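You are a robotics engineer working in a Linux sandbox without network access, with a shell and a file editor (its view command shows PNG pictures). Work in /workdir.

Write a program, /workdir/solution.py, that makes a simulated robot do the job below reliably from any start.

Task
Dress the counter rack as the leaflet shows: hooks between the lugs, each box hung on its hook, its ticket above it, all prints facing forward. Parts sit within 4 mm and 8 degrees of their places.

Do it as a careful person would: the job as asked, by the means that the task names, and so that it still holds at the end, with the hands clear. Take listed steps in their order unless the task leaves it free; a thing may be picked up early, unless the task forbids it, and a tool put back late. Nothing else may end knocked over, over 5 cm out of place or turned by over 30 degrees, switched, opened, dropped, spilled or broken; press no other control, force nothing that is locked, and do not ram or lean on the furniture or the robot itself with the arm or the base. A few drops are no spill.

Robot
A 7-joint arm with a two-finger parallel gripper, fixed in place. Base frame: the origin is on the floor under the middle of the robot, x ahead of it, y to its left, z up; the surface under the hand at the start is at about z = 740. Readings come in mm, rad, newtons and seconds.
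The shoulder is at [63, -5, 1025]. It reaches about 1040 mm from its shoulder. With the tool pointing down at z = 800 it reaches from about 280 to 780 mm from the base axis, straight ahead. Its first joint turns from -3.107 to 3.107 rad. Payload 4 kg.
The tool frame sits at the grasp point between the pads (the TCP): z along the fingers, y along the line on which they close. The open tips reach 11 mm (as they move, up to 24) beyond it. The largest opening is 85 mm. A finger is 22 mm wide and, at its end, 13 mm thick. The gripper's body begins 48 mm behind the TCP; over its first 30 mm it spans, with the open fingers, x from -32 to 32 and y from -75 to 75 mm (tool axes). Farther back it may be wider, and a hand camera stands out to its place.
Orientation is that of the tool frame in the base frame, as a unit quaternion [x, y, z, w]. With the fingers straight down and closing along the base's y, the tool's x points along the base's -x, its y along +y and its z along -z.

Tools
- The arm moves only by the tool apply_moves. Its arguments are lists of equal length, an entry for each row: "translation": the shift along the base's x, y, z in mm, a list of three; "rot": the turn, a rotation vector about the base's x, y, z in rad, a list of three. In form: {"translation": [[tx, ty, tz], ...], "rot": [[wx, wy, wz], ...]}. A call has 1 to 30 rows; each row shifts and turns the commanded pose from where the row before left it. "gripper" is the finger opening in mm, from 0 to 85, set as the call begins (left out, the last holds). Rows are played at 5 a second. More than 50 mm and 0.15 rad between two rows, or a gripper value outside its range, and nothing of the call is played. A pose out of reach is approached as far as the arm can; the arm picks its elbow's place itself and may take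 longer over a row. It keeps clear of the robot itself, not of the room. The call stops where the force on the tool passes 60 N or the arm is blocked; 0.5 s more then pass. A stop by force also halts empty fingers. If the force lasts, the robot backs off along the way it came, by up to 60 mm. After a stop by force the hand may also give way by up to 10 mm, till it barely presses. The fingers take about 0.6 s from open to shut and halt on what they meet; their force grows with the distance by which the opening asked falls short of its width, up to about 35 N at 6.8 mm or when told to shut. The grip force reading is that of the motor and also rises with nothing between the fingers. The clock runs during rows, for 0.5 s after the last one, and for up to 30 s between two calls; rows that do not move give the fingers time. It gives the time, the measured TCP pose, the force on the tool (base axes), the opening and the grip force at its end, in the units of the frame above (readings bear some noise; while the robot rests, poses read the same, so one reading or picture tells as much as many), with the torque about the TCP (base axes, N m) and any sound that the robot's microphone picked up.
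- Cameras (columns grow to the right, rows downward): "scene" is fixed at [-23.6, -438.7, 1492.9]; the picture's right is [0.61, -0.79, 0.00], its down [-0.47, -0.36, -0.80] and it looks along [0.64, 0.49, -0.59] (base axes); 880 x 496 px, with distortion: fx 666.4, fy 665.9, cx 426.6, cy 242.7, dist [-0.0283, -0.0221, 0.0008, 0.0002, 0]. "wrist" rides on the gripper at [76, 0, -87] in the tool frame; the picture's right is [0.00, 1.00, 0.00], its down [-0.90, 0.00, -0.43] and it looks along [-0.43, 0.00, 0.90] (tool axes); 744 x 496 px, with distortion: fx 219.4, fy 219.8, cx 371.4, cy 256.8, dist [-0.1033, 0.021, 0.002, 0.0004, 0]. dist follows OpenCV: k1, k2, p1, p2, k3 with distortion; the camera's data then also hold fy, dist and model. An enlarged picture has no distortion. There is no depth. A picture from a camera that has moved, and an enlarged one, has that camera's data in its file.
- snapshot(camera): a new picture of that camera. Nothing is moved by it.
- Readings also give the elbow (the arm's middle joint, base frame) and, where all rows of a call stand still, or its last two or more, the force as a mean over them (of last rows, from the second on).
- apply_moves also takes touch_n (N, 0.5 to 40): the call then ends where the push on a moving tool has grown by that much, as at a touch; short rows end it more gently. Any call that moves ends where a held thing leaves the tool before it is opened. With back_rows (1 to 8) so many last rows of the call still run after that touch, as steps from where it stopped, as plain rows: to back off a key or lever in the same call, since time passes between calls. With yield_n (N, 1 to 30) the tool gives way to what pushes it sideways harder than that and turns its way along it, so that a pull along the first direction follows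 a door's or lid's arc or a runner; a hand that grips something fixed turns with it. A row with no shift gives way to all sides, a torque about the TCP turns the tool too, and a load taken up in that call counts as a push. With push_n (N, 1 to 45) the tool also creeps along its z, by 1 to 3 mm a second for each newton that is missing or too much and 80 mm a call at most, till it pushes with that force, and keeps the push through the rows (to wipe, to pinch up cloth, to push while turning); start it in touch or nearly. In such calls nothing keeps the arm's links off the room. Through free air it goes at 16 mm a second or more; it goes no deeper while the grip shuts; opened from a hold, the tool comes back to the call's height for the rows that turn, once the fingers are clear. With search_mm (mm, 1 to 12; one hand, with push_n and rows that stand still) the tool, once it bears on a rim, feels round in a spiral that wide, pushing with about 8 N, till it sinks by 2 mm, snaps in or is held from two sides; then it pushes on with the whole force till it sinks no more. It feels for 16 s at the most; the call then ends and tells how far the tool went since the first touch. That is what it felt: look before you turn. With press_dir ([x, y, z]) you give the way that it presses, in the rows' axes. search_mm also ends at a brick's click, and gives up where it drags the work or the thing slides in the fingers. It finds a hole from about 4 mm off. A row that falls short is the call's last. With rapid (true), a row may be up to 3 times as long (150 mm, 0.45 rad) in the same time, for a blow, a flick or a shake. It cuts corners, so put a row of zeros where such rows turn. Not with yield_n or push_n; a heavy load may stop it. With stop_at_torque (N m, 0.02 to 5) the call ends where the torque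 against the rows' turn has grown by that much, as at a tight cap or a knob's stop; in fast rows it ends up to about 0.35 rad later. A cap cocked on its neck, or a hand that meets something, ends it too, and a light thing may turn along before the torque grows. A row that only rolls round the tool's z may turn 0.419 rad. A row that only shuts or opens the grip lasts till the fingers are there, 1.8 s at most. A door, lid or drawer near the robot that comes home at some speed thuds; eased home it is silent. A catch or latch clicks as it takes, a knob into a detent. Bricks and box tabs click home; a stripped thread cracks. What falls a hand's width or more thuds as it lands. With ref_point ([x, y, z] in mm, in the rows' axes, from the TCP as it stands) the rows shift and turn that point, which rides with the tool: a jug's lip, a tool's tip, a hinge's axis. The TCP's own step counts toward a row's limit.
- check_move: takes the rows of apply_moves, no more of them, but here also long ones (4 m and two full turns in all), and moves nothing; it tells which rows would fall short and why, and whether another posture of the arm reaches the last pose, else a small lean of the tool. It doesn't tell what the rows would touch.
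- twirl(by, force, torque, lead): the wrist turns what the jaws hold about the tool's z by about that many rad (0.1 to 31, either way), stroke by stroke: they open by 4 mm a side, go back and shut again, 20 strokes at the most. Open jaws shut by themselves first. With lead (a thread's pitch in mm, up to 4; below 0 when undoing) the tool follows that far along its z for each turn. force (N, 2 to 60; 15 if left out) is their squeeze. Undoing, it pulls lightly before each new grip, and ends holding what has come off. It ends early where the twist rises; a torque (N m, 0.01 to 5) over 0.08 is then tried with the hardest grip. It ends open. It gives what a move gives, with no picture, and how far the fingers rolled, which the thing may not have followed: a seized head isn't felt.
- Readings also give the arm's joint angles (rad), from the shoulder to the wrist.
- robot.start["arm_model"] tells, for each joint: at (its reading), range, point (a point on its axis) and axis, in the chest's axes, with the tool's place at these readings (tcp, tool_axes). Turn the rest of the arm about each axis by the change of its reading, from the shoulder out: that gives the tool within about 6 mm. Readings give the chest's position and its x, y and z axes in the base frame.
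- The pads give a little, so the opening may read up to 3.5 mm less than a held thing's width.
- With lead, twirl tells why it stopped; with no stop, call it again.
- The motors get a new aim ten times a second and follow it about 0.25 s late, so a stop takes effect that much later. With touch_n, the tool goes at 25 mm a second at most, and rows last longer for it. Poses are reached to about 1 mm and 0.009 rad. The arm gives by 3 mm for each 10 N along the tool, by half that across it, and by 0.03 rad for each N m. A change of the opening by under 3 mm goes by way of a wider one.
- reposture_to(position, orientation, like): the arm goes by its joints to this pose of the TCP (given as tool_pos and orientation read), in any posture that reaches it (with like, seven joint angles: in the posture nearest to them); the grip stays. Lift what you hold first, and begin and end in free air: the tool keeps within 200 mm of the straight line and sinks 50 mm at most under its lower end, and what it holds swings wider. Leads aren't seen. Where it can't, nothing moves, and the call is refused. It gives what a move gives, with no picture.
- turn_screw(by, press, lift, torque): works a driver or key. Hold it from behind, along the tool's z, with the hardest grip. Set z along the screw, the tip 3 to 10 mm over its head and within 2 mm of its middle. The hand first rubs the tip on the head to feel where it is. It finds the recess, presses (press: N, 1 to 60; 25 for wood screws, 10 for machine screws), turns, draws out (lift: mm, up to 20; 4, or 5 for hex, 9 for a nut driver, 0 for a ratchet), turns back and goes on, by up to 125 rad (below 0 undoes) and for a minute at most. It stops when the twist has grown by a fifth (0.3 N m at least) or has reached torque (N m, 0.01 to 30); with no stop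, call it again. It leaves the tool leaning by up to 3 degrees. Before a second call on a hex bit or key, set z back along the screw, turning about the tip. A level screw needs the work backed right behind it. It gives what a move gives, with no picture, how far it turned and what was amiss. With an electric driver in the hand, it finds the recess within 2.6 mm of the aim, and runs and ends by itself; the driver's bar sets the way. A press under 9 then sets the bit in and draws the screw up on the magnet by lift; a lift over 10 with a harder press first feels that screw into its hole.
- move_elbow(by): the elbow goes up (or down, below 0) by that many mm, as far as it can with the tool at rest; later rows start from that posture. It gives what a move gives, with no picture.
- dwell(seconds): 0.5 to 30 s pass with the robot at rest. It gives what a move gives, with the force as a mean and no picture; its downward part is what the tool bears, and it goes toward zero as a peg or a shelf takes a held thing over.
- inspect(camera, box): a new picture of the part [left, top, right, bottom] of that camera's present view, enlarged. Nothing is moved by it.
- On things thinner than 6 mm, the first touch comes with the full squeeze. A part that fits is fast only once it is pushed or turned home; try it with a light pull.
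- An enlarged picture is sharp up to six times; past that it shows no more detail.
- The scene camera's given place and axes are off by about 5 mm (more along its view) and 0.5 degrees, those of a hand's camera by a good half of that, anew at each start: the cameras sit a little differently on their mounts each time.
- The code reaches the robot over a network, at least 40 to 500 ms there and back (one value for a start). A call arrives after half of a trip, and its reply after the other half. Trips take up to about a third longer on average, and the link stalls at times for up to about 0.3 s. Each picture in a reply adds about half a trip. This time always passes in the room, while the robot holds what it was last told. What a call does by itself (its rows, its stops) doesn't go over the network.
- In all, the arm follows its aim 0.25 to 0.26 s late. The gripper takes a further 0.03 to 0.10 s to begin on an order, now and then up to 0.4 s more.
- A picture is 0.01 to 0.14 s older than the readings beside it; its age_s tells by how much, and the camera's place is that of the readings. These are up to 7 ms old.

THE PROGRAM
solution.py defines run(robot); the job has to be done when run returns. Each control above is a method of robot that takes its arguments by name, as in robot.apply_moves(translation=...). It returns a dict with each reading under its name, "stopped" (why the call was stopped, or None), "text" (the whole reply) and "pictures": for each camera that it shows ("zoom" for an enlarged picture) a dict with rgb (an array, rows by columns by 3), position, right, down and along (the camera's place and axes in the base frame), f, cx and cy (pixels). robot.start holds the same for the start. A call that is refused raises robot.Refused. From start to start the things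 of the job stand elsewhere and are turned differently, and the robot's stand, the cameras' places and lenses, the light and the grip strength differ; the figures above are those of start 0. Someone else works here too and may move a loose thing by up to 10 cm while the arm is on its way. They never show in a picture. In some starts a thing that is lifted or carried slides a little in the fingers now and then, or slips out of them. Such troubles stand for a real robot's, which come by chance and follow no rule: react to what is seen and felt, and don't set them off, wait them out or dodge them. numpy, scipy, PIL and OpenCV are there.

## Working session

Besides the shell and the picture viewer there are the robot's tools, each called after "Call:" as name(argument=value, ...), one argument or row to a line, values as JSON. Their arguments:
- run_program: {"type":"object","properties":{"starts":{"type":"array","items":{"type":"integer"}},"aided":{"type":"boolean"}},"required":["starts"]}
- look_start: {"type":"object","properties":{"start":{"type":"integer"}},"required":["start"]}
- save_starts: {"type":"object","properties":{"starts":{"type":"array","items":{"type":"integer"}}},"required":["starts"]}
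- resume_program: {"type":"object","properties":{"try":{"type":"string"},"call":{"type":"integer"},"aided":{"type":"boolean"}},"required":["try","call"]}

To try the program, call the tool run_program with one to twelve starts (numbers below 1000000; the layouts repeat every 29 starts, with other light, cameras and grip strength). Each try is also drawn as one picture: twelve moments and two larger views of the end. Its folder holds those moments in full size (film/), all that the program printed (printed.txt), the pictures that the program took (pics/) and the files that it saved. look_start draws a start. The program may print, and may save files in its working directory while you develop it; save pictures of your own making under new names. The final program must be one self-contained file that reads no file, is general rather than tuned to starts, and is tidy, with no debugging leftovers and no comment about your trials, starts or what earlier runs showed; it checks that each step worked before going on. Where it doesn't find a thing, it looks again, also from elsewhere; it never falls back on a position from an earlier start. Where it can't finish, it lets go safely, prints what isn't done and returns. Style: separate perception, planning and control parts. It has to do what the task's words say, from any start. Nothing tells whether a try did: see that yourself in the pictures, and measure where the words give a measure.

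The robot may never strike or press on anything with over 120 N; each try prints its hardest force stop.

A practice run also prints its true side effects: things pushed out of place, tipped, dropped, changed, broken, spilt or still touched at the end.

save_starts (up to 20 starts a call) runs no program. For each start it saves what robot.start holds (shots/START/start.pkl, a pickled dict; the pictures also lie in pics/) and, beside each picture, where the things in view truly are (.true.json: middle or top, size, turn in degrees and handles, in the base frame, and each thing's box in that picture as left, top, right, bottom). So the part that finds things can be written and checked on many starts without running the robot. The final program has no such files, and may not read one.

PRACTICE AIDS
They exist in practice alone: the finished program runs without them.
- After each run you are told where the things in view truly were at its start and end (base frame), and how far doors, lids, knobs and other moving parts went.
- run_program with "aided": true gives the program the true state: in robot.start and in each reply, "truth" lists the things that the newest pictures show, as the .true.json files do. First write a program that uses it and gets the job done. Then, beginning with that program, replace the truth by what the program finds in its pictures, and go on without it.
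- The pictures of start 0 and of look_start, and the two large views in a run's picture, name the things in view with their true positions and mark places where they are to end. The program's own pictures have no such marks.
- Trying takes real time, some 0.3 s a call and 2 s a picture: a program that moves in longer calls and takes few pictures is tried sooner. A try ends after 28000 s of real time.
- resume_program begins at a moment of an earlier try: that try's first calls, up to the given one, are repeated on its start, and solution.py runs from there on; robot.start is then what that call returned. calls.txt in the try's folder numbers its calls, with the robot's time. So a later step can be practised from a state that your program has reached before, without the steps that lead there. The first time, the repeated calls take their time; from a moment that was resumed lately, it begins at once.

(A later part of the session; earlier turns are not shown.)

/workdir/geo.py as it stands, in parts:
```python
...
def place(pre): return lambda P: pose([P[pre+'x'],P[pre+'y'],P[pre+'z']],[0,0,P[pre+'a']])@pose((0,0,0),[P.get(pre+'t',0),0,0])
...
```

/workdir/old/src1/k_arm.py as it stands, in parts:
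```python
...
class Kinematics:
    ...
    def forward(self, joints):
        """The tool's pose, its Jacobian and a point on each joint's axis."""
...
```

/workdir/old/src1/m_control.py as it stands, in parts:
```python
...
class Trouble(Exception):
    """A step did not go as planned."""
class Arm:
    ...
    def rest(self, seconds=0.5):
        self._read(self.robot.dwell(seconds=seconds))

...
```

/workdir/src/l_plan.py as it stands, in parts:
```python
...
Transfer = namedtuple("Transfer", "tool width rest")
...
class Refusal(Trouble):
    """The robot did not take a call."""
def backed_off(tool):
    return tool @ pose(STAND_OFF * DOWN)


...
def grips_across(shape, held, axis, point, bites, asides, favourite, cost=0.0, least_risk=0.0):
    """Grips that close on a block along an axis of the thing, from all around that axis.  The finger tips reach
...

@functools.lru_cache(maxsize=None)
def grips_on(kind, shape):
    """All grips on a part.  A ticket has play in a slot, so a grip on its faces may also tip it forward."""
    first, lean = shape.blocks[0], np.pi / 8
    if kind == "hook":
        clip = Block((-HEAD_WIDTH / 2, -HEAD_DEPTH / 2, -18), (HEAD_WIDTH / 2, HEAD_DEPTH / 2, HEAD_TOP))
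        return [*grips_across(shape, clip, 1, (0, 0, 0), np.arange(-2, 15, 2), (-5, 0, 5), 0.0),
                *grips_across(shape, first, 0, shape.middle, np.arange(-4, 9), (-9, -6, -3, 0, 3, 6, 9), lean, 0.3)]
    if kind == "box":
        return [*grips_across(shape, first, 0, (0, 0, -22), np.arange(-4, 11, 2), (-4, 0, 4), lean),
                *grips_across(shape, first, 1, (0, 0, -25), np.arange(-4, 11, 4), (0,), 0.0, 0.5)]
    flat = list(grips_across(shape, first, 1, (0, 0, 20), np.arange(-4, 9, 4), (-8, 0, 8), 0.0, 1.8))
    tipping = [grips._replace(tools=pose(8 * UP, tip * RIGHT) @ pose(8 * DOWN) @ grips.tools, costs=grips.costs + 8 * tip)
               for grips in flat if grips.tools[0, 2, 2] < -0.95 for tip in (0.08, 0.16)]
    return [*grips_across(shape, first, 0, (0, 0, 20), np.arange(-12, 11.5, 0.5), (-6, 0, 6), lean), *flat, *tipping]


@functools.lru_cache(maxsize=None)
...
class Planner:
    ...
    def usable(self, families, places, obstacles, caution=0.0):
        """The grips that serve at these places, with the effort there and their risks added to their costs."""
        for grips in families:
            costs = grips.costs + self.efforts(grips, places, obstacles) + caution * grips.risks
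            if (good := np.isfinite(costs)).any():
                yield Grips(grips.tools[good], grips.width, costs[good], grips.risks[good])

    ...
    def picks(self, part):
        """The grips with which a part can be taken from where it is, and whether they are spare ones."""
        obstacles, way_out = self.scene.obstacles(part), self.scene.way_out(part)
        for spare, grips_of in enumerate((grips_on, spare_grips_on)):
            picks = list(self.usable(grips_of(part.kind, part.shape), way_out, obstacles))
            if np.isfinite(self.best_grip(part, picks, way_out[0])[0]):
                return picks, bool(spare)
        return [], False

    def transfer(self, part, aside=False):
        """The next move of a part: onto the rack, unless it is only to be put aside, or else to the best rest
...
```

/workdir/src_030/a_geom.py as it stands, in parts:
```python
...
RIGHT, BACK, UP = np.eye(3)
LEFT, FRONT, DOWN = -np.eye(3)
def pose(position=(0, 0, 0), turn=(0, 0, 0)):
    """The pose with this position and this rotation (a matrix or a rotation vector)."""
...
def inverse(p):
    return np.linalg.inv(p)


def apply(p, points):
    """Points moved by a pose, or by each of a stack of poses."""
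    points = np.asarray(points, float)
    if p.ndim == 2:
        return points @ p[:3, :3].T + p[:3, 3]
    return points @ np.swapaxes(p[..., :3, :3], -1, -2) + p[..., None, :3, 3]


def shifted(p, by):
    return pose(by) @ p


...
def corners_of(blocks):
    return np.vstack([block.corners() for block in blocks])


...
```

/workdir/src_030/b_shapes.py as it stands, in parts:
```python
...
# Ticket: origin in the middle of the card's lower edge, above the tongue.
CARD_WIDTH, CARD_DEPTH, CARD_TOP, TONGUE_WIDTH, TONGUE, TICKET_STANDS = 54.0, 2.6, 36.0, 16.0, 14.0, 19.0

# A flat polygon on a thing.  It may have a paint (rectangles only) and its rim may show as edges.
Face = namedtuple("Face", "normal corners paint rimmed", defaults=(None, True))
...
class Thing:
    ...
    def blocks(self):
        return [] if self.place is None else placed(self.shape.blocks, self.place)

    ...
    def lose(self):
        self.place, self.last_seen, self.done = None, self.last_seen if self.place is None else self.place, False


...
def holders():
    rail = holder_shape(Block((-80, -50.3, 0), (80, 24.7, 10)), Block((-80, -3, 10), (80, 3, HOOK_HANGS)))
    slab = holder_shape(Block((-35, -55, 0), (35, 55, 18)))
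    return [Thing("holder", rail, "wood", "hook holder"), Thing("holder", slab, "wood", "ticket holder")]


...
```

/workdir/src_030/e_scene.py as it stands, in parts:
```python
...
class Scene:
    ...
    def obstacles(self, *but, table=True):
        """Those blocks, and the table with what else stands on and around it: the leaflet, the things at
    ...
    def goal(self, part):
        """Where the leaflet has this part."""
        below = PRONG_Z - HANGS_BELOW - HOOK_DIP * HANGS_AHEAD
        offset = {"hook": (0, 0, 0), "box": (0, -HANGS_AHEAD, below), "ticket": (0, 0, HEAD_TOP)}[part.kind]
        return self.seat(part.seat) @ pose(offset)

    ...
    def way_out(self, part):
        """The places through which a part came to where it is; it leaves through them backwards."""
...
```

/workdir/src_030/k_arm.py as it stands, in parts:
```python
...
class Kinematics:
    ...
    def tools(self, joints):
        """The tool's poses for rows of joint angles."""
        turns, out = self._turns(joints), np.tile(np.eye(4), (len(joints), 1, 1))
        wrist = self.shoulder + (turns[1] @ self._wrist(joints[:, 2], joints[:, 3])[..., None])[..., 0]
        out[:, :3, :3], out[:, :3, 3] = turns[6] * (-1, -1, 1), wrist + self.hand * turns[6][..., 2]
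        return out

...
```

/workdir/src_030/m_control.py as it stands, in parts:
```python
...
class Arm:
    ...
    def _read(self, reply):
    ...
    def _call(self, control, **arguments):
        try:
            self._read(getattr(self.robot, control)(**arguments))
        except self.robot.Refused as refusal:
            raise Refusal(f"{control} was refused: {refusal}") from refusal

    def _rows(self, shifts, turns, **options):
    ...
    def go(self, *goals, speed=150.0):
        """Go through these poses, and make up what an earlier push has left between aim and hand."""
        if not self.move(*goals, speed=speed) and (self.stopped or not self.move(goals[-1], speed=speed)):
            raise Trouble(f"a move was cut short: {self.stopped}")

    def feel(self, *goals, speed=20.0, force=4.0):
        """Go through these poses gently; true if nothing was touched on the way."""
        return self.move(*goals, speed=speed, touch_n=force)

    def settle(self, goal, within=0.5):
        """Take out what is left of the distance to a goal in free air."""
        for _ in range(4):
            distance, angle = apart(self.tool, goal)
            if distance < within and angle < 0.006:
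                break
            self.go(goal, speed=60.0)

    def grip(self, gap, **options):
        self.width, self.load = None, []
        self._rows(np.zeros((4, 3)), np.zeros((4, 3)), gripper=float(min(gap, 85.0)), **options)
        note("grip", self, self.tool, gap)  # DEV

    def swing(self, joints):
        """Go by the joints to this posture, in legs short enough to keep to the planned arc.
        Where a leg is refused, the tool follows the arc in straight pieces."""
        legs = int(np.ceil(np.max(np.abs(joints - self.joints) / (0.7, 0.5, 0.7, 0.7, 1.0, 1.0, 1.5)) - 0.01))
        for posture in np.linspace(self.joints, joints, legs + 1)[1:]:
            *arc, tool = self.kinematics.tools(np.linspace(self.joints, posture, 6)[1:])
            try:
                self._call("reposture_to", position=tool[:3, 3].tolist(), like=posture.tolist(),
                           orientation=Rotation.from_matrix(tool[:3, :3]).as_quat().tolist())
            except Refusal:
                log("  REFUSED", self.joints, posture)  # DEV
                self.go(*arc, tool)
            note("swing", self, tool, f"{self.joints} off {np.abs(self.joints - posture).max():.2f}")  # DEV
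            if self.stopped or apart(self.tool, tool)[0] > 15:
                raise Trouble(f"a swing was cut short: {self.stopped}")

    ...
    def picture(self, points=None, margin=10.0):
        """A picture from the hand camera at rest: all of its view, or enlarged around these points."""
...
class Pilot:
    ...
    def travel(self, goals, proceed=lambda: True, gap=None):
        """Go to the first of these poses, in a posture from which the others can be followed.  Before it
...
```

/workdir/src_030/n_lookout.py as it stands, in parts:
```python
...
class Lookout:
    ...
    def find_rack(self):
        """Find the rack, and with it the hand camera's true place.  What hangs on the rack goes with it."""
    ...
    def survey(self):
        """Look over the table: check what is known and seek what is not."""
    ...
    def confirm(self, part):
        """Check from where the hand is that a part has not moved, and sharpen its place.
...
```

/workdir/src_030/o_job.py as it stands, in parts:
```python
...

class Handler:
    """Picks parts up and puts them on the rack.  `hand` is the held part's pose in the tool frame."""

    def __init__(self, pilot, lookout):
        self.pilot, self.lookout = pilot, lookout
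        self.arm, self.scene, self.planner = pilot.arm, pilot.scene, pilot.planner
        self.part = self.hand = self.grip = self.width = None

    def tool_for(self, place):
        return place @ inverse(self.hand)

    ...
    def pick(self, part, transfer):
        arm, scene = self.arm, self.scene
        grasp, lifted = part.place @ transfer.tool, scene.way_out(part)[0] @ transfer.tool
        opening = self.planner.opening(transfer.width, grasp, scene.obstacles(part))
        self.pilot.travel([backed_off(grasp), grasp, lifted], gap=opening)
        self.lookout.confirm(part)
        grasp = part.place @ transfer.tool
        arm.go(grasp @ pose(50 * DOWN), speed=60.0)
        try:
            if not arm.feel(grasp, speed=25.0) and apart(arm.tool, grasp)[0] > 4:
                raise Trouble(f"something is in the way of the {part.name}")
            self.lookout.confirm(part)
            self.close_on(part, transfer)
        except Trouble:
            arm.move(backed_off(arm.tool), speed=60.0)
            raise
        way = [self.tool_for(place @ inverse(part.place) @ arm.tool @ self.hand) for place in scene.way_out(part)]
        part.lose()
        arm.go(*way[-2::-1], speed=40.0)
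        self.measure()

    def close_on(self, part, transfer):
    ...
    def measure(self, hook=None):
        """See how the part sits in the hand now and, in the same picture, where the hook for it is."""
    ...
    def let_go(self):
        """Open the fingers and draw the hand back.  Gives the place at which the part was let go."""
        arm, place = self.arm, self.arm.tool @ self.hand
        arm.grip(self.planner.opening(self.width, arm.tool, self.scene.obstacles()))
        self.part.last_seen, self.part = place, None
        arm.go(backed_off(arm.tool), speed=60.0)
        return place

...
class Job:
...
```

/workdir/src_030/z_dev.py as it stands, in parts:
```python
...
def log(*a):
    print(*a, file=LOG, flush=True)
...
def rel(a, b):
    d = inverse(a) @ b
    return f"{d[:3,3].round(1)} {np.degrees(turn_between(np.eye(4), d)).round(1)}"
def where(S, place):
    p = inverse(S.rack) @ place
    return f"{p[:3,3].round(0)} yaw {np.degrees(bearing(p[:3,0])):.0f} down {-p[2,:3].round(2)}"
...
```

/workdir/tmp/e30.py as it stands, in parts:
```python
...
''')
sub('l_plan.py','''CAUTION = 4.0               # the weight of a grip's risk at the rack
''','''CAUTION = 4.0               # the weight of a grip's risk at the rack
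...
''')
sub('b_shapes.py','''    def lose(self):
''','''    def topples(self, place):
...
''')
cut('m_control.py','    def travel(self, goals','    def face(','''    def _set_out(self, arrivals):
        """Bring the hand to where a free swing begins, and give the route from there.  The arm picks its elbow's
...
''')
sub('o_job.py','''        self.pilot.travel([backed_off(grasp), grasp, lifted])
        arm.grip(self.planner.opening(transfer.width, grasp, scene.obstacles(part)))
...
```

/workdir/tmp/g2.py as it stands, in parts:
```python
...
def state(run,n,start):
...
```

```bash
cd /workdir; grep -c "" runs/0[23]*/printed.txt >/dev/null; grep "does not go into" runs/0[123]*/printed.txt | cut -c1-120 | uniq -c; cat build.py; cat tmp/x7.py | head -40; grep -rh "mean force" runs/00*/printed.txt | head -5
```

```text
      1 runs/014_start2/printed.txt:green ticket: the green ticket does not go into its place; looking again
      1 runs/031_start66/printed.txt:Looking again: the blue ticket does not go into its place
import glob,sys,re
final='final' in sys.argv
src=''.join(open(f).read() for f in sorted(glob.glob('/workdir/src/[a-y]_*.py')))
if final: src=''.join(l for l in src.splitlines(True) if not l.rstrip().endswith('# DEV'))
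else:
    src+=open('/workdir/src/z_dev.py').read()
    for a in sys.argv[1:]: src+='\n'+open(a).read()
compile(src,'solution.py','exec'); open('/workdir/solution.py','w').write(src); print(len(src.splitlines()),'lines')
# development only: scripted drops
POS = {0: [464, 318, 1018], 1: [441, -96, 1110], 2: [133, 440, 1066], 3: [194, 323, 1103], 4: [322, -328, 1069], 5: [432, -157, 1102], 6: [468, 246, 1110], 7: [253, 278, 1108], 8: [469, -53, 1121], 9: [279, 252, 1122], 10: [291, 414, 1014], 11: [452, -302, 1042], 12: [337, -312, 1077], 13: [420, 186, 1044], 14: [432, -156, 1102], 15: [438, 141, 1112], 16: [290, 377, 1082], 17: [258, 380, 1093], 18: [431, 160, 1082], 19: [482, 251, 1026], 20: [118, 444, 1074], 21: [447, -109, 1082], 22: [440, -71, 1070], 23: [542, 33, 1013], 24: [332, 177, 1123], 25: [432, 189, 1066], 26: [457, 185, 1025], 27: [460, -9, 1051], 28: [455, -68, 1101]}
SCRIPT, FORCE, STOP = {}, set(), [None]
_put = Handler.put_on_rack
def _dropping_put(self):
    name = self.part.name
    if not SCRIPT.get(name): return _put(self)
    x, y, z, *turn = SCRIPT[name].pop(0)
    place = self.scene.rack @ pose((x, y, z), np.radians(turn or [0, 0, 0]))
    self.pilot.travel([self.tool_for(place)])
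    log('DROP', name, where(self.scene, self.arm.tool @ self.hand))
    z = np.zeros((4, 3)).tolist()
    self.arm.robot.apply_moves(translation=z, rot=z, gripper=self.width + 6)
    self.arm.move(shifted(self.arm.tool, 30 * UP))  if False else None
    self.arm._read(self.arm.robot.apply_moves(translation=[[0, 0, 20]] * 2 + z, rot=[[0, 0, 0]] * 6))  if self.part.kind == 'hook' else None
    self.arm._read(self.arm.robot.apply_moves(translation=z, rot=z, gripper=0.0))
    raise Trouble('dropped')
Handler.put_on_rack = _dropping_put
_picks = Planner.picks
def _forced_picks(self, part):
    if part.name in FORCE and part.place[2, 2] < 0.9:
        FORCE.discard(part.name); return [], False
    return _picks(self, part)
Planner.picks = _forced_picks
_due = Job.due
def _short_due(self):
    return [p for p in _due(self) if p.kind != STOP[0]] if STOP[0] != 'box' or not all(h.done for h in self.scene.hooks) else []
Job.due = _short_due
_plain_run = run
def run(robot):
    layout = min(POS, key=lambda s: np.linalg.norm(np.subtract(POS[s], robot.start['tool_pos'])))
    log('LAYOUT', layout)
    setup(layout)
    _plain_run(robot)
mean force: [-0.11, -0.19, 0.15]
dict_keys(['stopped', 'text', 't', 'tool_pos', 'orientation', 'contact_force', 'mean force', 'wrist_torque', 'finger_gap', 'grasp_force', 'joint angles', 'elbow', 'chest position', 'chest axes', 'truth', 'pictures'])
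```

```bash
cd /workdir; cat > tmp/x8.py <<'E'
# development only: lifting a ticket out of its holder again and again
def run(robot):
    job = Job(robot); S = job.scene; H = job.handler; arm = job.pilot.arm; L = job.lookout
    L.find_rack(); L.survey()
    holder = S.holders[1]
    part = min(S.tickets, key=lambda t: (inverse(S.rack) @ t.place)[1, 3])
    log('TEST', part.name, where(S, part.place), 'holder', where(S, holder.place))
    fam = [g for g in grips_on(part.kind, part.shape) if g.width < 5 and g.tools[0, 2, 2] < -0.999]
    picks = list(job.pilot.planner.usable(fam, S.way_out(part), S.obstacles(part)))
    g = min(picks, key=lambda g: g.costs.min())
    tips = np.array([apply(t, (0, 0, 24)) for t in g.tools])
    tool = g.tools[np.argmin(np.linalg.norm(tips - (8, 0, 12), axis=1))]
    move = Transfer(tool, g.width, None)
    grasp = part.place @ tool
    job.pilot.travel([backed_off(grasp), grasp], gap=18.6)
    def weigh():
        arm._call('dwell', seconds=3.0); return np.array(arm.reply['mean force'])
    def truth():
        v = arm.picture(corners_of(holder.blocks()))
        return [(t['centre'], t['yaw'], t['tilt']) for t in v.truth if 'ticket' in t['name'] and 'hook' not in t['name']], v.n
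    for dx, tilt, variant in itertools.product((2, -2, 0), (0.0, 0.02, -0.02), 'AB'):
        L.confirm(part)
        grasp = part.place @ tool
        arm.go(grasp @ pose(50 * DOWN), speed=60.0)
        arm.feel(grasp, speed=25.0)
        L.confirm(part)
        H.close_on(part, move)
        f0 = weigh(); start = arm.tool; place = arm.tool @ H.hand
        inward = np.sign((inverse(place) @ holder.place)[1, 3])
        lean = np.arcsin(place[2, 1])
        turn = tilt if variant == 'A' else tilt - lean - 0.02 * inward
        first = place @ pose(7 * DOWN, turn * RIGHT) @ pose(7 * UP)
        if variant == 'B': arm.go(H.tool_for(first), speed=40.0)
        arm.go(H.tool_for(shifted(first, 24 * UP + dx * place[:3, 0])), speed=40.0)
        f1 = weigh()
        log('TRIAL', variant, dx, tilt, f'lean {lean:.3f} inward {inward}', 'F', f0, f1, 'dFz', round(f1[2] - f0[2], 2), truth())
        arm.settle(shifted(start, 17 * UP), 0.4)
        if not arm.feel(start, speed=8.0): log('TRIAL touched', rel(start, arm.tool))
        arm.grip(18.6); H.part = None
        arm.go(arm.tool @ pose(50 * DOWN), speed=60.0)
        part.place = start @ H.hand
E
python3 build.py tmp/x8.py
```

```text
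2210 lines
```

Call:
run_program(
  starts=[37],
  aided=true,
)

```text
start 37: the program crashed; ended at 350 s after 154 calls; force stops 0; side effects: none; picture: runs/032_start37/film.png
truly, at the start (base frame, mm): display hook middle [586.0, -161.0, 787.0], turned -111.0 degrees; crayon box middle [223.0, -469.0, 797.0], turned -80.0 degrees; hook ticket middle [352.0, -679.0, 770.0], turned -153.0 degrees; display hook middle [567.0, -211.0, 787.0], turned -111.0 degrees; chalk box middle [391.0, -332.0, 793.0], turned 175.0 degrees; hook ticket middle [368.0, -709.0, 770.0], turned -153.0 degrees; display hook middle [548.0, -261.0, 787.0], turned -111.0 degrees; paper clip box middle [324.0, -413.0, 784.0], turned -147.0 degrees; hook ticket middle [335.0, -644.0, 770.0], turned -153.0 degrees; hook holder middle [585.0, -218.0, 768.0], turned -111.0 degrees; counter rack middle [469.0, -476.0, 835.0], turned -135.0 degrees; number two tile middle [677.0, -2.0, 776.0], turned -135.0 degrees
truly, at the end (base frame, mm): display hook middle [586.0, -161.0, 787.0], turned -111.0 degrees; crayon box middle [223.0, -469.0, 797.0], turned -80.0 degrees; hook ticket middle [356.0, -668.0, 770.0], turned -152.0 degrees; display hook middle [567.0, -211.0, 787.0], turned -111.0 degrees; chalk box middle [391.0, -332.0, 793.0], turned 175.0 degrees; hook ticket middle [373.0, -700.0, 770.0], turned -152.0 degrees; display hook middle [548.0, -261.0, 787.0], turned -111.0 degrees; paper clip box middle [324.0, -413.0, 784.0], turned -147.0 degrees; hook ticket middle [339.0, -637.0, 770.0], turned -152.0 degrees; ticket holder middle [357.0, -670.0, 749.0], turned -152.0 degrees; counter rack middle [469.0, -476.0, 835.0], turned -135.0 degrees
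Traceback (most recent call last):
  File "solution.py", line 2191, in run
    L.confirm(part)
    ~~~~~~~~~^^^^^^
  File "solution.py", line 1769, in confirm
    raise Trouble(f"the {part.name} is not as it was seen before")
<run_path>.Trouble: the blue ticket is not as it was seen before
```

```bash
cd /workdir; grep "^TEST\|^TRIAL" runs/032_start37/log.txt | cut -c1-230; tail -12 runs/032_start37/log.txt | cut -c1-200
```

```text
TEST blue ticket [214.   1.  19.] yaw -18 down [-0.   -0.04 -1.  ] holder [225.  37.  -0.] yaw -18 down [ 0. -0. -1.]
TRIAL A 2 0.0 lean 0.048 inward 1.0 F [ 0.   -0.01  0.12] [ 0.   -0.01 -0.07] dFz -0.19 ([([351.0, -676.0, 749.0], -152.0, 0)], 14)
TRIAL B 2 0.0 lean 0.066 inward 1.0 F [ 0.18 -0.4   0.45] [ 0.05  0.04 -0.09] dFz -0.54 ([([351.0, -675.0, 749.0], -152.0, 0)], 17)
TRIAL A 2 0.02 lean 0.099 inward 1.0 F [ 0.05 -0.16  1.28] [ 0.03  0.09 -0.1 ] dFz -1.38 ([([350.0, -673.0, 749.0], -152.0, 0)], 20)
TRIAL B 2 0.02 lean 0.106 inward 1.0 F [-0.06 -0.02  0.63] [-0.04 -0.01  0.04] dFz -0.59 ([([349.0, -673.0, 749.0], -152.0, 0)], 23)
TRIAL A 2 -0.02 lean 0.097 inward 1.0 F [-0.16  0.03  0.24] [-0.31  0.42 -0.06] dFz -0.3 ([([349.0, -672.0, 749.0], -152.0, 0)], 26)
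TRIAL touched [ 1.7 -3.4 -7.9] [ 0.4 -0.5  0.4]
      picture 26 f=890 real 482
TRIAL A 2 -0.02 lean 0.097 inward 1.0 F [-0.16  0.03  0.24] [-0.31  0.42 -0.06] dFz -0.3 ([([349.0, -672.0, 749.0], -152.0, 0)], 26)
      move t=340.8 at [220.7 -10.9  78.4] miss [-1.3 -1.1  7.2] 0.006 F [-2.2  1.5  7.1] gap 3.0  
      move t=341.6 at [220.7 -10.3  78. ] miss [-0.9 -1.5  6.8] 0.006 F [-4.7  3.8 16.7] gap 3.3  
      move t=342.3 at [219.8  -9.6  77.3] miss [ 0.3 -1.4  6.1] 0.007 F [-6.   6.1 24.4] gap 3.3  
      move t=343.2 at [222.8 -10.1  68.9] miss [-2.2 -3.2 -2.3] 0.018 F [-6.4 -0.3 19.4] gap 3.0  
      move t=345.1 at [221.3  -8.7  62.4] miss [-0.2 -3.1  8.2] 0.012 F [-0.6  0.9  0.6] gap 3.0 {'touch_n': 4.0} stopped in row 7: the force on the tool changed by as much as was asked; the commanded
TRIAL touched [ 1.7 -3.4 -7.9] [ 0.4 -0.5  0.4]
      grip t=346.7 at [221.6  -8.8  62.4] miss [0. 0. 0.] 0.000 F [ 0.5  0.4 -1.5] gap 18.9 18.6 
      move t=348.3 at [220.5 -14.  112.1] miss [-0.5 -0.1 -0. ] 0.000 F [-0.2  0.6 -0.1] gap 18.9  
      picture 27 f=960 real 496
    fit blue ticket pics [27] score 0.82 sup 0.82 moved [-8.2  2.2  0.1] [-0.  -0.2 -0.3] TRUE err [-0.4 -1.3  0.1] tilt 6/6
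```

```bash
cd /workdir; cat > tmp/e1.py <<'E'
from tmp.ed import *
sub('m_control.py','''    def swing(self, joints):''','''    def weigh(self, seconds):
        """The mean downward force on the hand at rest."""
        return -self._call("dwell", seconds=seconds)["mean force"][2]

    def swing(self, joints):''')
sub('m_control.py','''            self._read(getattr(self.robot, control)(**arguments))
        except self.robot.Refused as refusal:
            raise Refusal(f"{control} was refused: {refusal}") from refusal
''','''            reply = getattr(self.robot, control)(**arguments)
        except self.robot.Refused as refusal:
            raise Refusal(f"{control} was refused: {refusal}") from refusal
        self._read(reply)
        return reply
''')
sub('o_job.py','''        way = [self.tool_for(place @ inverse(part.place) @ arm.tool @ self.hand) for place in scene.way_out(part)]
        part.lose()
        arm.go(*way[-2::-1], speed=40.0)
        self.measure()
''','''        self.lift()
        self.measure()

    def lift(self):
        """Take the gripped part out.  If its holder jams on it and comes along, both are set back."""
        arm, part = self.arm, self.part
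        way = [self.tool_for(place @ inverse(part.place) @ arm.tool @ self.hand) for place in self.scene.way_out(part)]
        held_upright = part.kind != "box" and part.place[2, 2] > 0.9
        part.lose()
        arm.go(*way[-2::-1], speed=40.0)
        log("  WEIGHS", part.name, arm.weigh(2.0))  # DEV
        if held_upright and arm.weigh(2.0) > HEAVY and arm.weigh(4.0) > HEAVY:
            arm.feel(shifted(way[-1], 3 * DOWN), speed=10.0, force=3.0)
            self.let_go()
            raise Trouble(f"the holder came along with the {part.name}")
''')
sub('o_job.py','''class Handler:''','''HEAVY = 0.45                # N: more than a hook or a ticket weighs, less than a holder


class Handler:''')
E
python3 -m tmp.e1; cat > tmp/x8.py <<'E'
# development only: lifting a ticket out of its holder again and again
def run(robot):
    job = Job(robot); S = job.scene; H = job.handler; arm = job.pilot.arm; L = job.lookout
    L.find_rack(); L.survey()
    holder = S.holders[1]
    part = min(S.tickets, key=lambda t: (inverse(S.rack) @ t.place)[1, 3])
    log('TEST', part.name, where(S, part.place), 'holder', where(S, holder.place))
    fam = [g for g in grips_on(part.kind, part.shape) if g.width < 5 and g.tools[0, 2, 2] < -0.999]
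    picks = list(job.pilot.planner.usable(fam, S.way_out(part), S.obstacles(part)))
    g = min(picks, key=lambda g: g.costs.min())
    tips = np.array([apply(t, (0, 0, 24)) for t in g.tools])
    tool = g.tools[np.argmin(np.linalg.norm(tips - (8, 0, 12), axis=1))]
    move = Transfer(tool, g.width, None)
    grasp = part.place @ tool
    job.pilot.travel([backed_off(grasp), grasp], gap=18.6)
    def truth():
        v = arm.picture(corners_of(holder.blocks()))
        return [(t['centre'], t['yaw'], t['tilt']) for t in v.truth if 'ticket' in t['name'] and 'hook' not in t['name']], v.n
    for dx, tilt, yaw in [(2, .05, 0), (-2, .05, 0), (0, .05, .04), (0, .05, -.04), (2, .1, 0), (-2, .1, 0), (0, .1, .04), (0, .13, 0), (2, 0, .04), (-2, 0, .04), (2, -.04, -.04), (0, .15, 0)]:
        try: L.confirm(part)
        except Trouble:
            L.survey(); grasp = part.place @ tool
            job.pilot.travel([backed_off(grasp), grasp], gap=18.6)
        grasp = part.place @ tool
        arm.go(grasp @ pose(50 * DOWN), speed=60.0)
        arm.feel(grasp, speed=25.0)
        L.confirm(part)
        H.close_on(part, move)
        start = arm.tool; place = arm.tool @ H.hand
        lean = np.arcsin(place[2, 1])
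        first = place @ pose(7 * DOWN, (tilt - lean) * RIGHT + yaw * UP) @ pose(7 * UP)
        arm.go(H.tool_for(first), speed=40.0)
        arm.go(H.tool_for(shifted(first, 9 * UP + dx * place[:3, 0])), speed=40.0)
        w = arm.weigh(3.0)
        log('TRIAL', dx, tilt, yaw, f'lean {lean:.3f} weight', w, truth())
        if w > 0.3:
            part.place = arm.tool @ H.hand
            way = [shifted(start, 24 * UP)]
            arm.go(shifted(arm.tool, 15 * UP), speed=40.0)
            w = arm.weigh(3.0)
            log('TRIAL full lift', w, truth())
            arm.feel(shifted(arm.tool, 27 * DOWN), speed=10.0, force=3.0)
            log('TRIAL back', rel(start, arm.tool), truth())
        else:
            arm.feel(H.tool_for(first), speed=8.0, force=3.0)
        part.place = H.let_go()
E
python3 build.py tmp/x8.py
```

```text
2235 lines
```

Call:
run_program(
  starts=[37],
  aided=true,
)

```text
start 37: the program crashed; ended at 464 s after 234 calls; force stops 0; side effects: hook ticket blue is still touched; picture: runs/033_start37/film.png
truly, at the start (base frame, mm): display hook middle [586.0, -161.0, 787.0], turned -111.0 degrees; crayon box middle [223.0, -469.0, 797.0], turned -80.0 degrees; hook ticket middle [352.0, -679.0, 770.0], turned -153.0 degrees; display hook middle [567.0, -211.0, 787.0], turned -111.0 degrees; chalk box middle [391.0, -332.0, 793.0], turned 175.0 degrees; hook ticket middle [368.0, -709.0, 770.0], turned -153.0 degrees; display hook middle [548.0, -261.0, 787.0], turned -111.0 degrees; paper clip box middle [324.0, -413.0, 784.0], turned -147.0 degrees; hook ticket middle [335.0, -644.0, 770.0], turned -153.0 degrees; hook holder middle [585.0, -218.0, 768.0], turned -111.0 degrees; counter rack middle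 [469.0, -476.0, 835.0], turned -135.0 degrees; number two tile middle [677.0, -2.0, 776.0], turned -135.0 degrees
truly, at the end (base frame, mm): display hook middle [586.0, -161.0, 787.0], turned -111.0 degrees; crayon box middle [223.0, -469.0, 797.0], turned -80.0 degrees; hook ticket middle [347.0, -665.0, 770.0], turned -146.0 degrees; display hook middle [567.0, -211.0, 787.0], turned -111.0 degrees; chalk box middle [391.0, -332.0, 793.0], turned 175.0 degrees; hook ticket middle [367.0, -695.0, 770.0], turned -146.0 degrees; display hook middle [548.0, -261.0, 787.0], turned -111.0 degrees; paper clip box middle [324.0, -413.0, 784.0], turned -147.0 degrees; hook ticket middle [328.0, -637.0, 770.0], turned -146.0 degrees; ticket holder middle [348.0, -666.0, 749.0], turned -146.0 degrees; counter rack middle [469.0, -476.0, 835.0], turned -135.0 degrees
Traceback (most recent call last):
  File "solution.py", line 2222, in run
    arm.go(H.tool_for(shifted(first, 9 * UP + dx * place[:3, 0])), speed=40.0)
    ~~~~~~^^^^^^^^^^^^^^^^^^^^^^^^^^^^^^^^^^^^^^^^^^^^^^^^^^^^^^^^^^^^^^^^^^^^
  File "solution.py", line 1428, in go
    if not self.move(*goals, speed=speed) and (self.stopped or not self.move(goals[-1], speed=speed)):
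           ~~~~~~~~~^^^^^^^^^^^^^^^^^^^^^
  File "solution.py", line 1420, in move
    self._rows(shifts[i:i + 30], turns[i:i + 30], **options)
    ~~~~~~~~~~^^^^^^^^^^^^^^^^^^^^^^^^^^^^^^^^^^^^^^^^^^^^^^
  File "solution.py", line 1409, in _rows
    self._call("apply_moves", translation=np.array(shifts).tolist(), rot=np.array(turns).tolist(), **options)
    ~~~~~~~~~~^^^^^^^^^^^^^^^^^^^^^^^^^^^^^^^^^^^^^^^^^^^^^^^^^^^^^^^^^^^^^^^^^^^^^^^^^^^^^^^^^^^^^^^^^^^^^^^
  File "solution.py", line 1405, in _call
    self._read(reply)
    ~~~~~~~~~~^^^^^^^
  File "solution.py", line 1398, in _read
    raise Trouble("a part slipped from the fingers")
<run_path>.Trouble: a part slipped from the fingers
```

```bash
cd /workdir; grep "^TEST\|^TRIAL" runs/033_start37/log.txt | cut -c1-230; tail -6 runs/033_start37/log.txt | cut -c1-200
```

```text
TEST blue ticket [214.   1.  19.] yaw -18 down [ 0.   -0.04 -1.  ] holder [225.  37.  -0.] yaw 162 down [ 0.  0. -1.]
TRIAL 2 0.05 0 lean 0.050 weight -0.03 ([([351.0, -677.0, 749.0], -153.0, 0)], 14)
TRIAL -2 0.05 0 lean 0.091 weight -0.02 ([([353.0, -677.0, 749.0], -154.0, 0)], 17)
TRIAL 0 0.05 0.04 lean 0.061 weight 0.01 ([([351.0, -677.0, 749.0], -152.0, 0)], 20)
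TRIAL 0 0.05 -0.04 lean 0.058 weight -0.02 ([([351.0, -676.0, 749.0], -151.0, 0)], 23)
TRIAL 2 0.1 0 lean 0.002 weight -0.05 ([([349.0, -676.0, 749.0], -152.0, 0)], 26)
TRIAL -2 0.1 0 lean 0.104 weight 0.09 ([([350.0, -675.0, 749.0], -153.0, 0)], 29)
TRIAL 0 0.1 0.04 lean 0.104 weight 0.06 ([([349.0, -673.0, 749.0], -149.0, 0)], 32)
TRIAL 0 0.13 0 lean 0.111 weight 1.3 ([([349.0, -672.0, 756.0], -149.0, 0)], 35)
TRIAL full lift 1.09 ([([349.0, -672.0, 771.0], -149.0, 1)], 36)
TRIAL back [-0.4  1.4 -0.4] [ 1.1  0.  -0.1] ([([349.0, -672.0, 749.0], -149.0, 0)], 37)
TRIAL 2 0 0.04 lean 0.109 weight 0.2 ([([347.0, -670.0, 749.0], -148.0, 0)], 40)
TRIAL -2 0 0.04 lean 0.033 weight 0.15 ([([349.0, -668.0, 749.0], -147.0, 0)], 43)
    fit blue ticket pics [45] score 0.69 sup 0.91 moved [1.9 0.1 0.1] [ 0.3  1.2 -0.3] TRUE err [ 7.4 -3.1 15.1] tilt 3/0
      move t=458.4 at [228.9 -12.2  69.8] miss [0.1 0.  0.1] 0.006 F [0.7 0.3 0.4] gap 18.7 {'touch_n': 4.0} 
      grip t=460.2 at [229.2 -12.2  69.6] miss [0. 0. 0.] 0.000 F [ 0.   0.2 -0.8] gap 3.2 0 
      grip t=461.6 at [229.2 -12.2  69.7] miss [0. 0. 0.] 0.000 F [ 0.3  0.8 -0.4] gap 3.2 0 
      move t=462.4 at [229.9 -10.6  69.5] miss [-0.4 -0.3 -0.2] 0.007 F [-1.2  0.3  0.1] gap 3.2  
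      LOST t=463.4 at [231.2  -9.8  79.1] miss [0. 0. 0.] 0.000 F [-0.3 -0.9  0.1] gap 0.0  
```

```bash
cd /workdir; cat tmp/h9.py; cat tmp/g4.py | head -40; cat tmp/ed.py
```

```text
from tmp.g4 import *
for n in (65,78):
    S,L,V,P=state('030_start37',n,8); K=P.kinematics
    part=S.tickets[0]
    if n==78: S.tickets[1].place=S.goal(S.tickets[1]); S.tickets[1].done=True
    S.tickets[2].place=S.goal(S.tickets[2]); S.tickets[2].done=True
    t0=time.time(); tr=P.transfer(part); print(where(S,part.place), tr and (tr.tool[:3,2], tr.rest), time.time()-t0)
import sys; sys.path.insert(0,'/workdir')
from tmp.g2 import *
def plan(S,P,part):
    t0=time.time(); tr=P.transfer(part); t1=time.time()
    if tr: return describe(tr.tool)+(' REST '+where(S,tr.rest[-1]) if tr.rest else '')+f' {t1-t0:.0f}s'
    d=P.drag(part); R=S.rack[:3,:3].T
    return (f"DRAG by {(R @ d.shift).round()} z {R @ d.tool[:3, 2]} x {R @ d.tool[:3, 0]}" if d else 'NONE')+f' {t1-t0:.0f}s {time.time()-t1:.0f}s'
if __name__=='__main__':
  for run,n,start,name in [('024_start9',42,9,'left hook'),('024_start14',40,14,'right hook'),('024_start28',46,28,'right hook'),('024_start14',89,14,'green box'),('024_start21',130,21,'red ticket'),('024_start24',163,24,'green ticket'),('023_start9',60,9,'left hook'),('024_start28',205,28,'red ticket')]:
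    S,L,V,P=state(run,n,start); part=[p for p in S.parts if p.name==name][0]
    if part.place is None: print('none'); continue
    print(run,name,where(S,part.place),'->',plan(S,P,part),flush=True)
def sub(f,a,b):
    f='/workdir/src/'+f; s=open(f).read(); assert s.count(a)==1,(f,a,s.count(a)); open(f,'w').write(s.replace(a,b))
def cut(f,a,z,b):
    f='/workdir/src/'+f; s=open(f).read(); assert s.count(a)==1,(f,a,s.count(a)); i=s.index(a); j=len(s) if z is None else s.index(z,i+1); open(f,'w').write(s[:i]+b+s[j:])
```

```bash
cd /workdir; cat > tmp/e1.py <<'E'
from tmp.ed import *
sub('l_plan.py','''            picks = list(self.usable(grips_of(part.kind, part.shape), way_out, obstacles))
''','''            families = [grips for grips in grips_of(part.kind, part.shape) if not jams(part.place, grips.tools[0])]
            picks = list(self.usable(families, way_out, obstacles))
''')
sub('l_plan.py','''@functools.lru_cache(maxsize=None)
def spare_grips_on''','''def jams(place, tool):
    """Whether this is a grip that tips a ticket, and farther than a slot lets it."""
    return abs(tool[2, 1]) > 0.01 and abs(tool[1, 1]) > 0.9 and abs((place @ tool)[2, 1]) > SLOT_PLAY


@functools.lru_cache(maxsize=None)
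def spare_grips_on''')
sub('b_shapes.py','''TICKET_STANDS = 54.0, 2.6, 36.0, 16.0, 14.0, 19.0
''','''TICKET_STANDS = 54.0, 2.6, 36.0, 16.0, 14.0, 19.0
SLOT_PLAY = 0.1                             # a ticket leans this far either way in a slot
''')
sub('o_job.py','''        log("  WEIGHS", part.name, arm.weigh(2.0))  # DEV
''','')
sub('m_control.py','''        return -self._call("dwell", seconds=seconds)["mean force"][2]
''','''        force = self._call("dwell", seconds=seconds)["mean force"]
        log("  WEIGHS", force)  # DEV
        return -force[2]
''')
E
python3 -m tmp.e1; python3 build.py; python3 -m tmp.h9; sed -n 1,200p src/a_geom.py | grep -n "def \|^class " ; grep -n "def between_pads" -A14 src/*.py
```

```text
2196 lines
[225.  36.  19.] yaw -18 down [-0.    0.05 -1.  ] None 4.016082763671875
[223.  32.  18.] yaw -18 down [-0.  0. -1.] (array([ 0.  ,  0.08, -1.  ]), None) 4.135044813156128
22:def pose(position=(0, 0, 0), turn=(0, 0, 0)):
31:def nudge(six):
39:def inverse(p):
43:def apply(p, points):
51:def shifted(p, by):
55:def turn_between(a, b):
60:def apart(a, b):
65:def between(poses, step=15.0):
76:def bearing(vector):
80:def wrap(angle):
84:def unit(v):
88:def ramp(x, zero, one):
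92:def grid(*axes):
96:class Block:
101:    def __init__(self, low, high, frame=None):
106:    def moved(self, by, grow=0.0):
109:    def corners(self):
112:    def entry(self, eye, ways, grow=0.0):
120:    def hides(self, eye, points):
124:def placed(blocks, place, grow=0.0):
128:def corners_of(blocks):
132:def clearance(blocks, poses, obstacles, far=60.0):
src/d_find.py:19:def between_pads(hand, grip):
src/d_find.py-20-    """A thing's pose in the tool frame once the pads, closing as in this grip, have squared and centred it."""
src/d_find.py-21-    closing = np.round(grip[:3, 1])
src/d_find.py-22-    axis, pivot = hand[:3, :3] @ closing, apply(hand, grip[:3, 3] * (1, 1 - abs(closing[1]), 1))
src/d_find.py-23-    return pose(pivot * (1, 0, 1), np.cross(axis, BACK)) @ pose(-pivot) @ hand
src/d_find.py-24-
src/d_find.py-25-
src/d_find.py-26-def showing(views, point, margin=10):
src/d_find.py-27-    return [view for view in views if view.sees(np.array([point]), margin=margin)[0]]
src/d_find.py-28-
src/d_find.py-29-
src/d_find.py-30-def hinted_patches(sights, paint, points, height, step):
src/d_find.py-31-    """Patches of a grid of points near which, at this height above them, some sight shows the paint."""
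src/d_find.py-32-    hinted = np.zeros(points.shape[:2], np.uint8)
src/d_find.py-33-    for sight in sights:
```

```bash
cd /workdir; cat > tmp/e1.py <<'E'
from tmp.ed import *
sub('l_plan.py','''            families = [grips for grips in grips_of(part.kind, part.shape) if not jams(part.place, grips.tools[0])]
            picks = list(self.usable(families, way_out, obstacles))
''','''            picks = list(self.usable(families, way_out, obstacles))
''')
sub('l_plan.py','''        for spare, grips_of in enumerate((grips_on, spare_grips_on)):
''','''        usual = grips_on(part.kind, part.shape) + tipping_grips_on(part)
        for spare, families in enumerate((usual, spare_grips_on(part.kind, part.shape))):
''')
cut('l_plan.py','def jams(','@functools.lru_cache(maxsize=None)\ndef spare','''def tipping_grips_on(part):
    """A ticket has play in a slot, so a grip on its faces may tip it forward as it closes."""
    if part.kind != "ticket" or part.place[2, 2] < 0.9:
        return []
    tip = pose(8 * UP, (SLOT_PLAY - part.place[2, 1]) * RIGHT) @ pose(8 * DOWN)
    return [grips._replace(tools=tip @ grips.tools, costs=grips.costs + 0.8) for grips in grips_on(part.kind, part.shape)
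            if grips.width < CARD_WIDTH / 2 and grips.tools[0, 2, 2] < -0.95]


''')
cut('l_plan.py','    flat = list(grips_across(shape, first, 1, (0, 0, 20)','\n\ndef tipping','''    return [*grips_across(shape, first, 0, (0, 0, 20), np.arange(-12, 11.5, 0.5), (-6, 0, 6), lean),
            *grips_across(shape, first, 1, (0, 0, 20), np.arange(-4, 9, 4), (-8, 0, 8), 0.0, 1.8)]
''')
sub('l_plan.py','''    """All grips on a part.  A ticket has play in a slot, so a grip on its faces may also tip it forward."""
''','''    """The usual grips on a part."""
''')
sub('b_shapes.py','''SLOT_PLAY = 0.1                             # a ticket leans this far either way in a slot''','''SLOT_PLAY = 0.085                           # a ticket leans this far either way in a slot without jamming''')
E
python3 -m tmp.e1; python3 build.py; cat > tmp/h9.py <<'E'
from tmp.g4 import *
for n in (65,78):
  for lean in (-0.1,-0.05,0,0.05):
    S,L,V,P=state('030_start37',n,8); K=P.kinematics
    part=S.tickets[0]
    part.place=part.place @ pose(7*DOWN,(lean-part.place[2,1])*RIGHT) @ pose(7*UP)
    if n==78: S.tickets[1].place=S.goal(S.tickets[1]); S.tickets[1].done=True
    S.tickets[2].place=S.goal(S.tickets[2]); S.tickets[2].done=True
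    t0=time.time(); tr=P.transfer(part); print(n,where(S,part.place), tr and (tr.tool[:3,2], tr.rest and 'rest'), round(time.time()-t0))
E
python3 -m tmp.h9
```

```text
2198 lines
65 [225.  37.  19.] yaw -18 down [-0.   0.1 -1. ] (array([ 0.  ,  0.2 , -0.98]), None) 4
65 [225.  36.  19.] yaw -18 down [-0.    0.05 -1.  ] (array([ 0.  ,  0.13, -0.99]), None) 4
65 [225.  36.  19.] yaw -18 down [-0.  0. -1.] (array([ 0.  ,  0.08, -1.  ]), None) 4
65 [225.  36.  19.] yaw -18 down [-0.   -0.05 -1.  ] (array([ 0.  ,  0.04, -1.  ]), None) 4
78 [224.  32.  18.] yaw -18 down [-0.    0.1  -0.99] (array([ 0.  ,  0.2 , -0.98]), None) 4
78 [223.  32.  18.] yaw -18 down [-0.    0.05 -1.  ] (array([ 0.  ,  0.13, -0.99]), None) 4
78 [223.  32.  18.] yaw -18 down [-0.  0. -1.] (array([ 0.  ,  0.08, -1.  ]), None) 5
78 [223.  31.  18.] yaw -18 down [-0.   -0.05 -1.  ] (array([ 0.,  0., -1.]), None) 4
```

Call:
run_program(
  starts=[95,50,53,57],
)

```text
start 95: the program ran to its end; ended at 827 s after 406 calls; force stops 0; side effects: none; picture: runs/034_start95/film.png
truly, at the start (base frame, mm): display hook middle [586.0, -161.0, 787.0], turned -111.0 degrees; crayon box middle [223.0, -469.0, 797.0], turned -80.0 degrees; hook ticket middle [352.0, -679.0, 770.0], turned -153.0 degrees; display hook middle [567.0, -211.0, 787.0], turned -111.0 degrees; chalk box middle [391.0, -332.0, 793.0], turned 175.0 degrees; hook ticket middle [368.0, -709.0, 770.0], turned -153.0 degrees; display hook middle [548.0, -261.0, 787.0], turned -111.0 degrees; paper clip box middle [324.0, -413.0, 784.0], turned -147.0 degrees; hook ticket middle [335.0, -644.0, 770.0], turned -153.0 degrees; hook holder middle [585.0, -218.0, 768.0], turned -111.0 degrees; counter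 rack middle [469.0, -476.0, 835.0], turned -135.0 degrees
truly, at the end (base frame, mm): display hook middle [526.0, -407.0, 915.0], turned -135.0 degrees; crayon box middle [522.0, -403.0, 849.0], turned -135.0 degrees; hook ticket middle [547.0, -427.0, 954.0], turned -135.0 degrees; display hook middle [399.0, -533.0, 915.0], turned -135.0 degrees; chalk box middle [458.0, -466.0, 853.0], turned -135.0 degrees; hook ticket middle [484.0, -490.0, 954.0], turned -135.0 degrees; display hook middle [462.0, -470.0, 915.0], turned -135.0 degrees; paper clip box middle [395.0, -530.0, 862.0], turned -135.0 degrees; hook ticket middle [420.0, -554.0, 954.0], turned -135.0 degrees; counter rack middle [469.0, -476.0, 835.0], turned -135.0 degrees; hook holder middle [584.0, -218.0, 768.0], turned -110.0 degrees
The rack is dressed.

start 50: the program ran to its end; ended at 1253 s after 555 calls; force stops 0; side effects: none; picture: runs/034_start50/film.png
truly, at the start (base frame, mm): display hook middle [656.0, 338.0, 787.0], turned -117.0 degrees; crayon box middle [641.0, -4.0, 797.0], turned -71.0 degrees; hook ticket middle [747.0, -129.0, 770.0], turned -112.0 degrees; display hook middle [632.0, 289.0, 787.0], turned -117.0 degrees; chalk box middle [640.0, 113.0, 793.0], turned 179.0 degrees; hook ticket middle [778.0, -141.0, 770.0], turned -112.0 degrees; display hook middle [608.0, 241.0, 787.0], turned -117.0 degrees; paper clip box middle [702.0, 3.0, 784.0], turned -61.0 degrees; hook ticket middle [711.0, -114.0, 770.0], turned -112.0 degrees; ticket holder middle [746.0, -128.0, 749.0], turned -112.0 degrees
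truly, at the end (base frame, mm): display hook middle [809.0, 6.0, 915.0], turned -90.0 degrees; crayon box middle [804.0, 185.0, 849.0], turned -90.0 degrees; hook ticket middle [838.0, 185.0, 954.0], turned -90.0 degrees; display hook middle [809.0, 185.0, 915.0], turned -90.0 degrees; chalk box middle [803.0, 96.0, 853.0], turned -90.0 degrees; hook ticket middle [839.0, 95.0, 954.0], turned -90.0 degrees; display hook middle [809.0, 96.0, 915.0], turned -90.0 degrees; paper clip box middle [806.0, 6.0, 862.0], turned -90.0 degrees; hook ticket middle [839.0, 5.0, 954.0], turned -90.0 degrees; hook holder middle [650.0, 281.0, 768.0], turned -117.0 degrees; counter rack middle [818.0, 95.0, 835.0], turned -90.0 degrees; ticket holder middle [746.0, -128.0, 749.0], turned -111.0 degrees
Looking again: a part slipped from the fingers
Looking again: a part slipped from the fingers
The rack is dressed.

start 53: the program ran to its end; ended at 1045 s after 447 calls; force stops 0; side effects: none; picture: runs/034_start53/film.png
truly, at the start (base frame, mm): display hook middle [479.0, 427.0, 787.0], turned -83.0 degrees; crayon box middle [462.0, -50.0, 797.0], turned -97.0 degrees; hook ticket middle [588.0, -78.0, 770.0], turned -77.0 degrees; display hook middle [485.0, 373.0, 787.0], turned -83.0 degrees; chalk box middle [537.0, 112.0, 793.0], turned 115.0 degrees; hook ticket middle [621.0, -70.0, 770.0], turned -77.0 degrees; display hook middle [492.0, 320.0, 787.0], turned -83.0 degrees; paper clip box middle [474.0, 58.0, 784.0], turned -81.0 degrees; hook ticket middle [551.0, -87.0, 770.0], turned -77.0 degrees; counter rack middle [668.0, 145.0, 835.0], turned -90.0 degrees; hook holder middle [505.0, 376.0, 768.0], turned -83.0 degrees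; ticket holder middle [587.0, -78.0, 749.0], turned -77.0 degrees
truly, at the end (base frame, mm): display hook middle [659.0, 56.0, 915.0], turned -90.0 degrees; crayon box middle [653.0, 236.0, 849.0], turned -91.0 degrees; hook ticket middle [688.0, 236.0, 954.0], turned -90.0 degrees; display hook middle [659.0, 146.0, 915.0], turned -90.0 degrees; chalk box middle [653.0, 146.0, 853.0], turned -90.0 degrees; hook ticket middle [688.0, 146.0, 954.0], turned -90.0 degrees; display hook middle [659.0, 236.0, 915.0], turned -90.0 degrees; paper clip box middle [654.0, 56.0, 862.0], turned -91.0 degrees; hook ticket middle [688.0, 56.0, 954.0], turned -90.0 degrees; counter rack middle [668.0, 145.0, 835.0], turned -90.0 degrees; hook holder middle [503.0, 375.0, 768.0], turned -83.0 degrees; ticket holder middle [587.0, -78.0, 749.0], turned -77.0 degrees
The rack is dressed.

start 57: the program ran to its end; ended at 902 s after 388 calls; force stops 0; side effects: none; picture: runs/034_start57/film.png
truly, at the start (base frame, mm): display hook middle [341.0, 310.0, 787.0], turned -61.0 degrees; crayon box middle [541.0, 92.0, 797.0], turned -40.0 degrees; hook ticket middle [731.0, 77.0, 770.0], turned -60.0 degrees; display hook middle [367.0, 263.0, 787.0], turned -61.0 degrees; chalk box middle [436.0, 132.0, 793.0], turned -123.0 degrees; hook ticket middle [760.0, 94.0, 770.0], turned -60.0 degrees; display hook middle [392.0, 215.0, 787.0], turned -61.0 degrees; paper clip box middle [484.0, 177.0, 784.0], turned -38.0 degrees; hook ticket middle [698.0, 57.0, 770.0], turned -60.0 degrees; ticket holder middle [730.0, 76.0, 749.0], turned -60.0 degrees
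truly, at the end (base frame, mm): display hook middle [576.0, 285.0, 915.0], turned -45.0 degrees; crayon box middle [509.0, 346.0, 849.0], turned -45.0 degrees; hook ticket middle [533.0, 369.0, 954.0], turned -45.0 degrees; display hook middle [640.0, 222.0, 915.0], turned -45.0 degrees; chalk box middle [572.0, 281.0, 853.0], turned -45.0 degrees; hook ticket middle [597.0, 306.0, 954.0], turned -45.0 degrees; display hook middle [512.0, 349.0, 915.0], turned -45.0 degrees; paper clip box middle [636.0, 218.0, 862.0], turned -46.0 degrees; hook ticket middle [660.0, 242.0, 954.0], turned -45.0 degrees; hook holder middle [384.0, 272.0, 768.0], turned -62.0 degrees; counter rack middle [582.0, 292.0, 835.0], turned -45.0 degrees
The rack is dressed.
```

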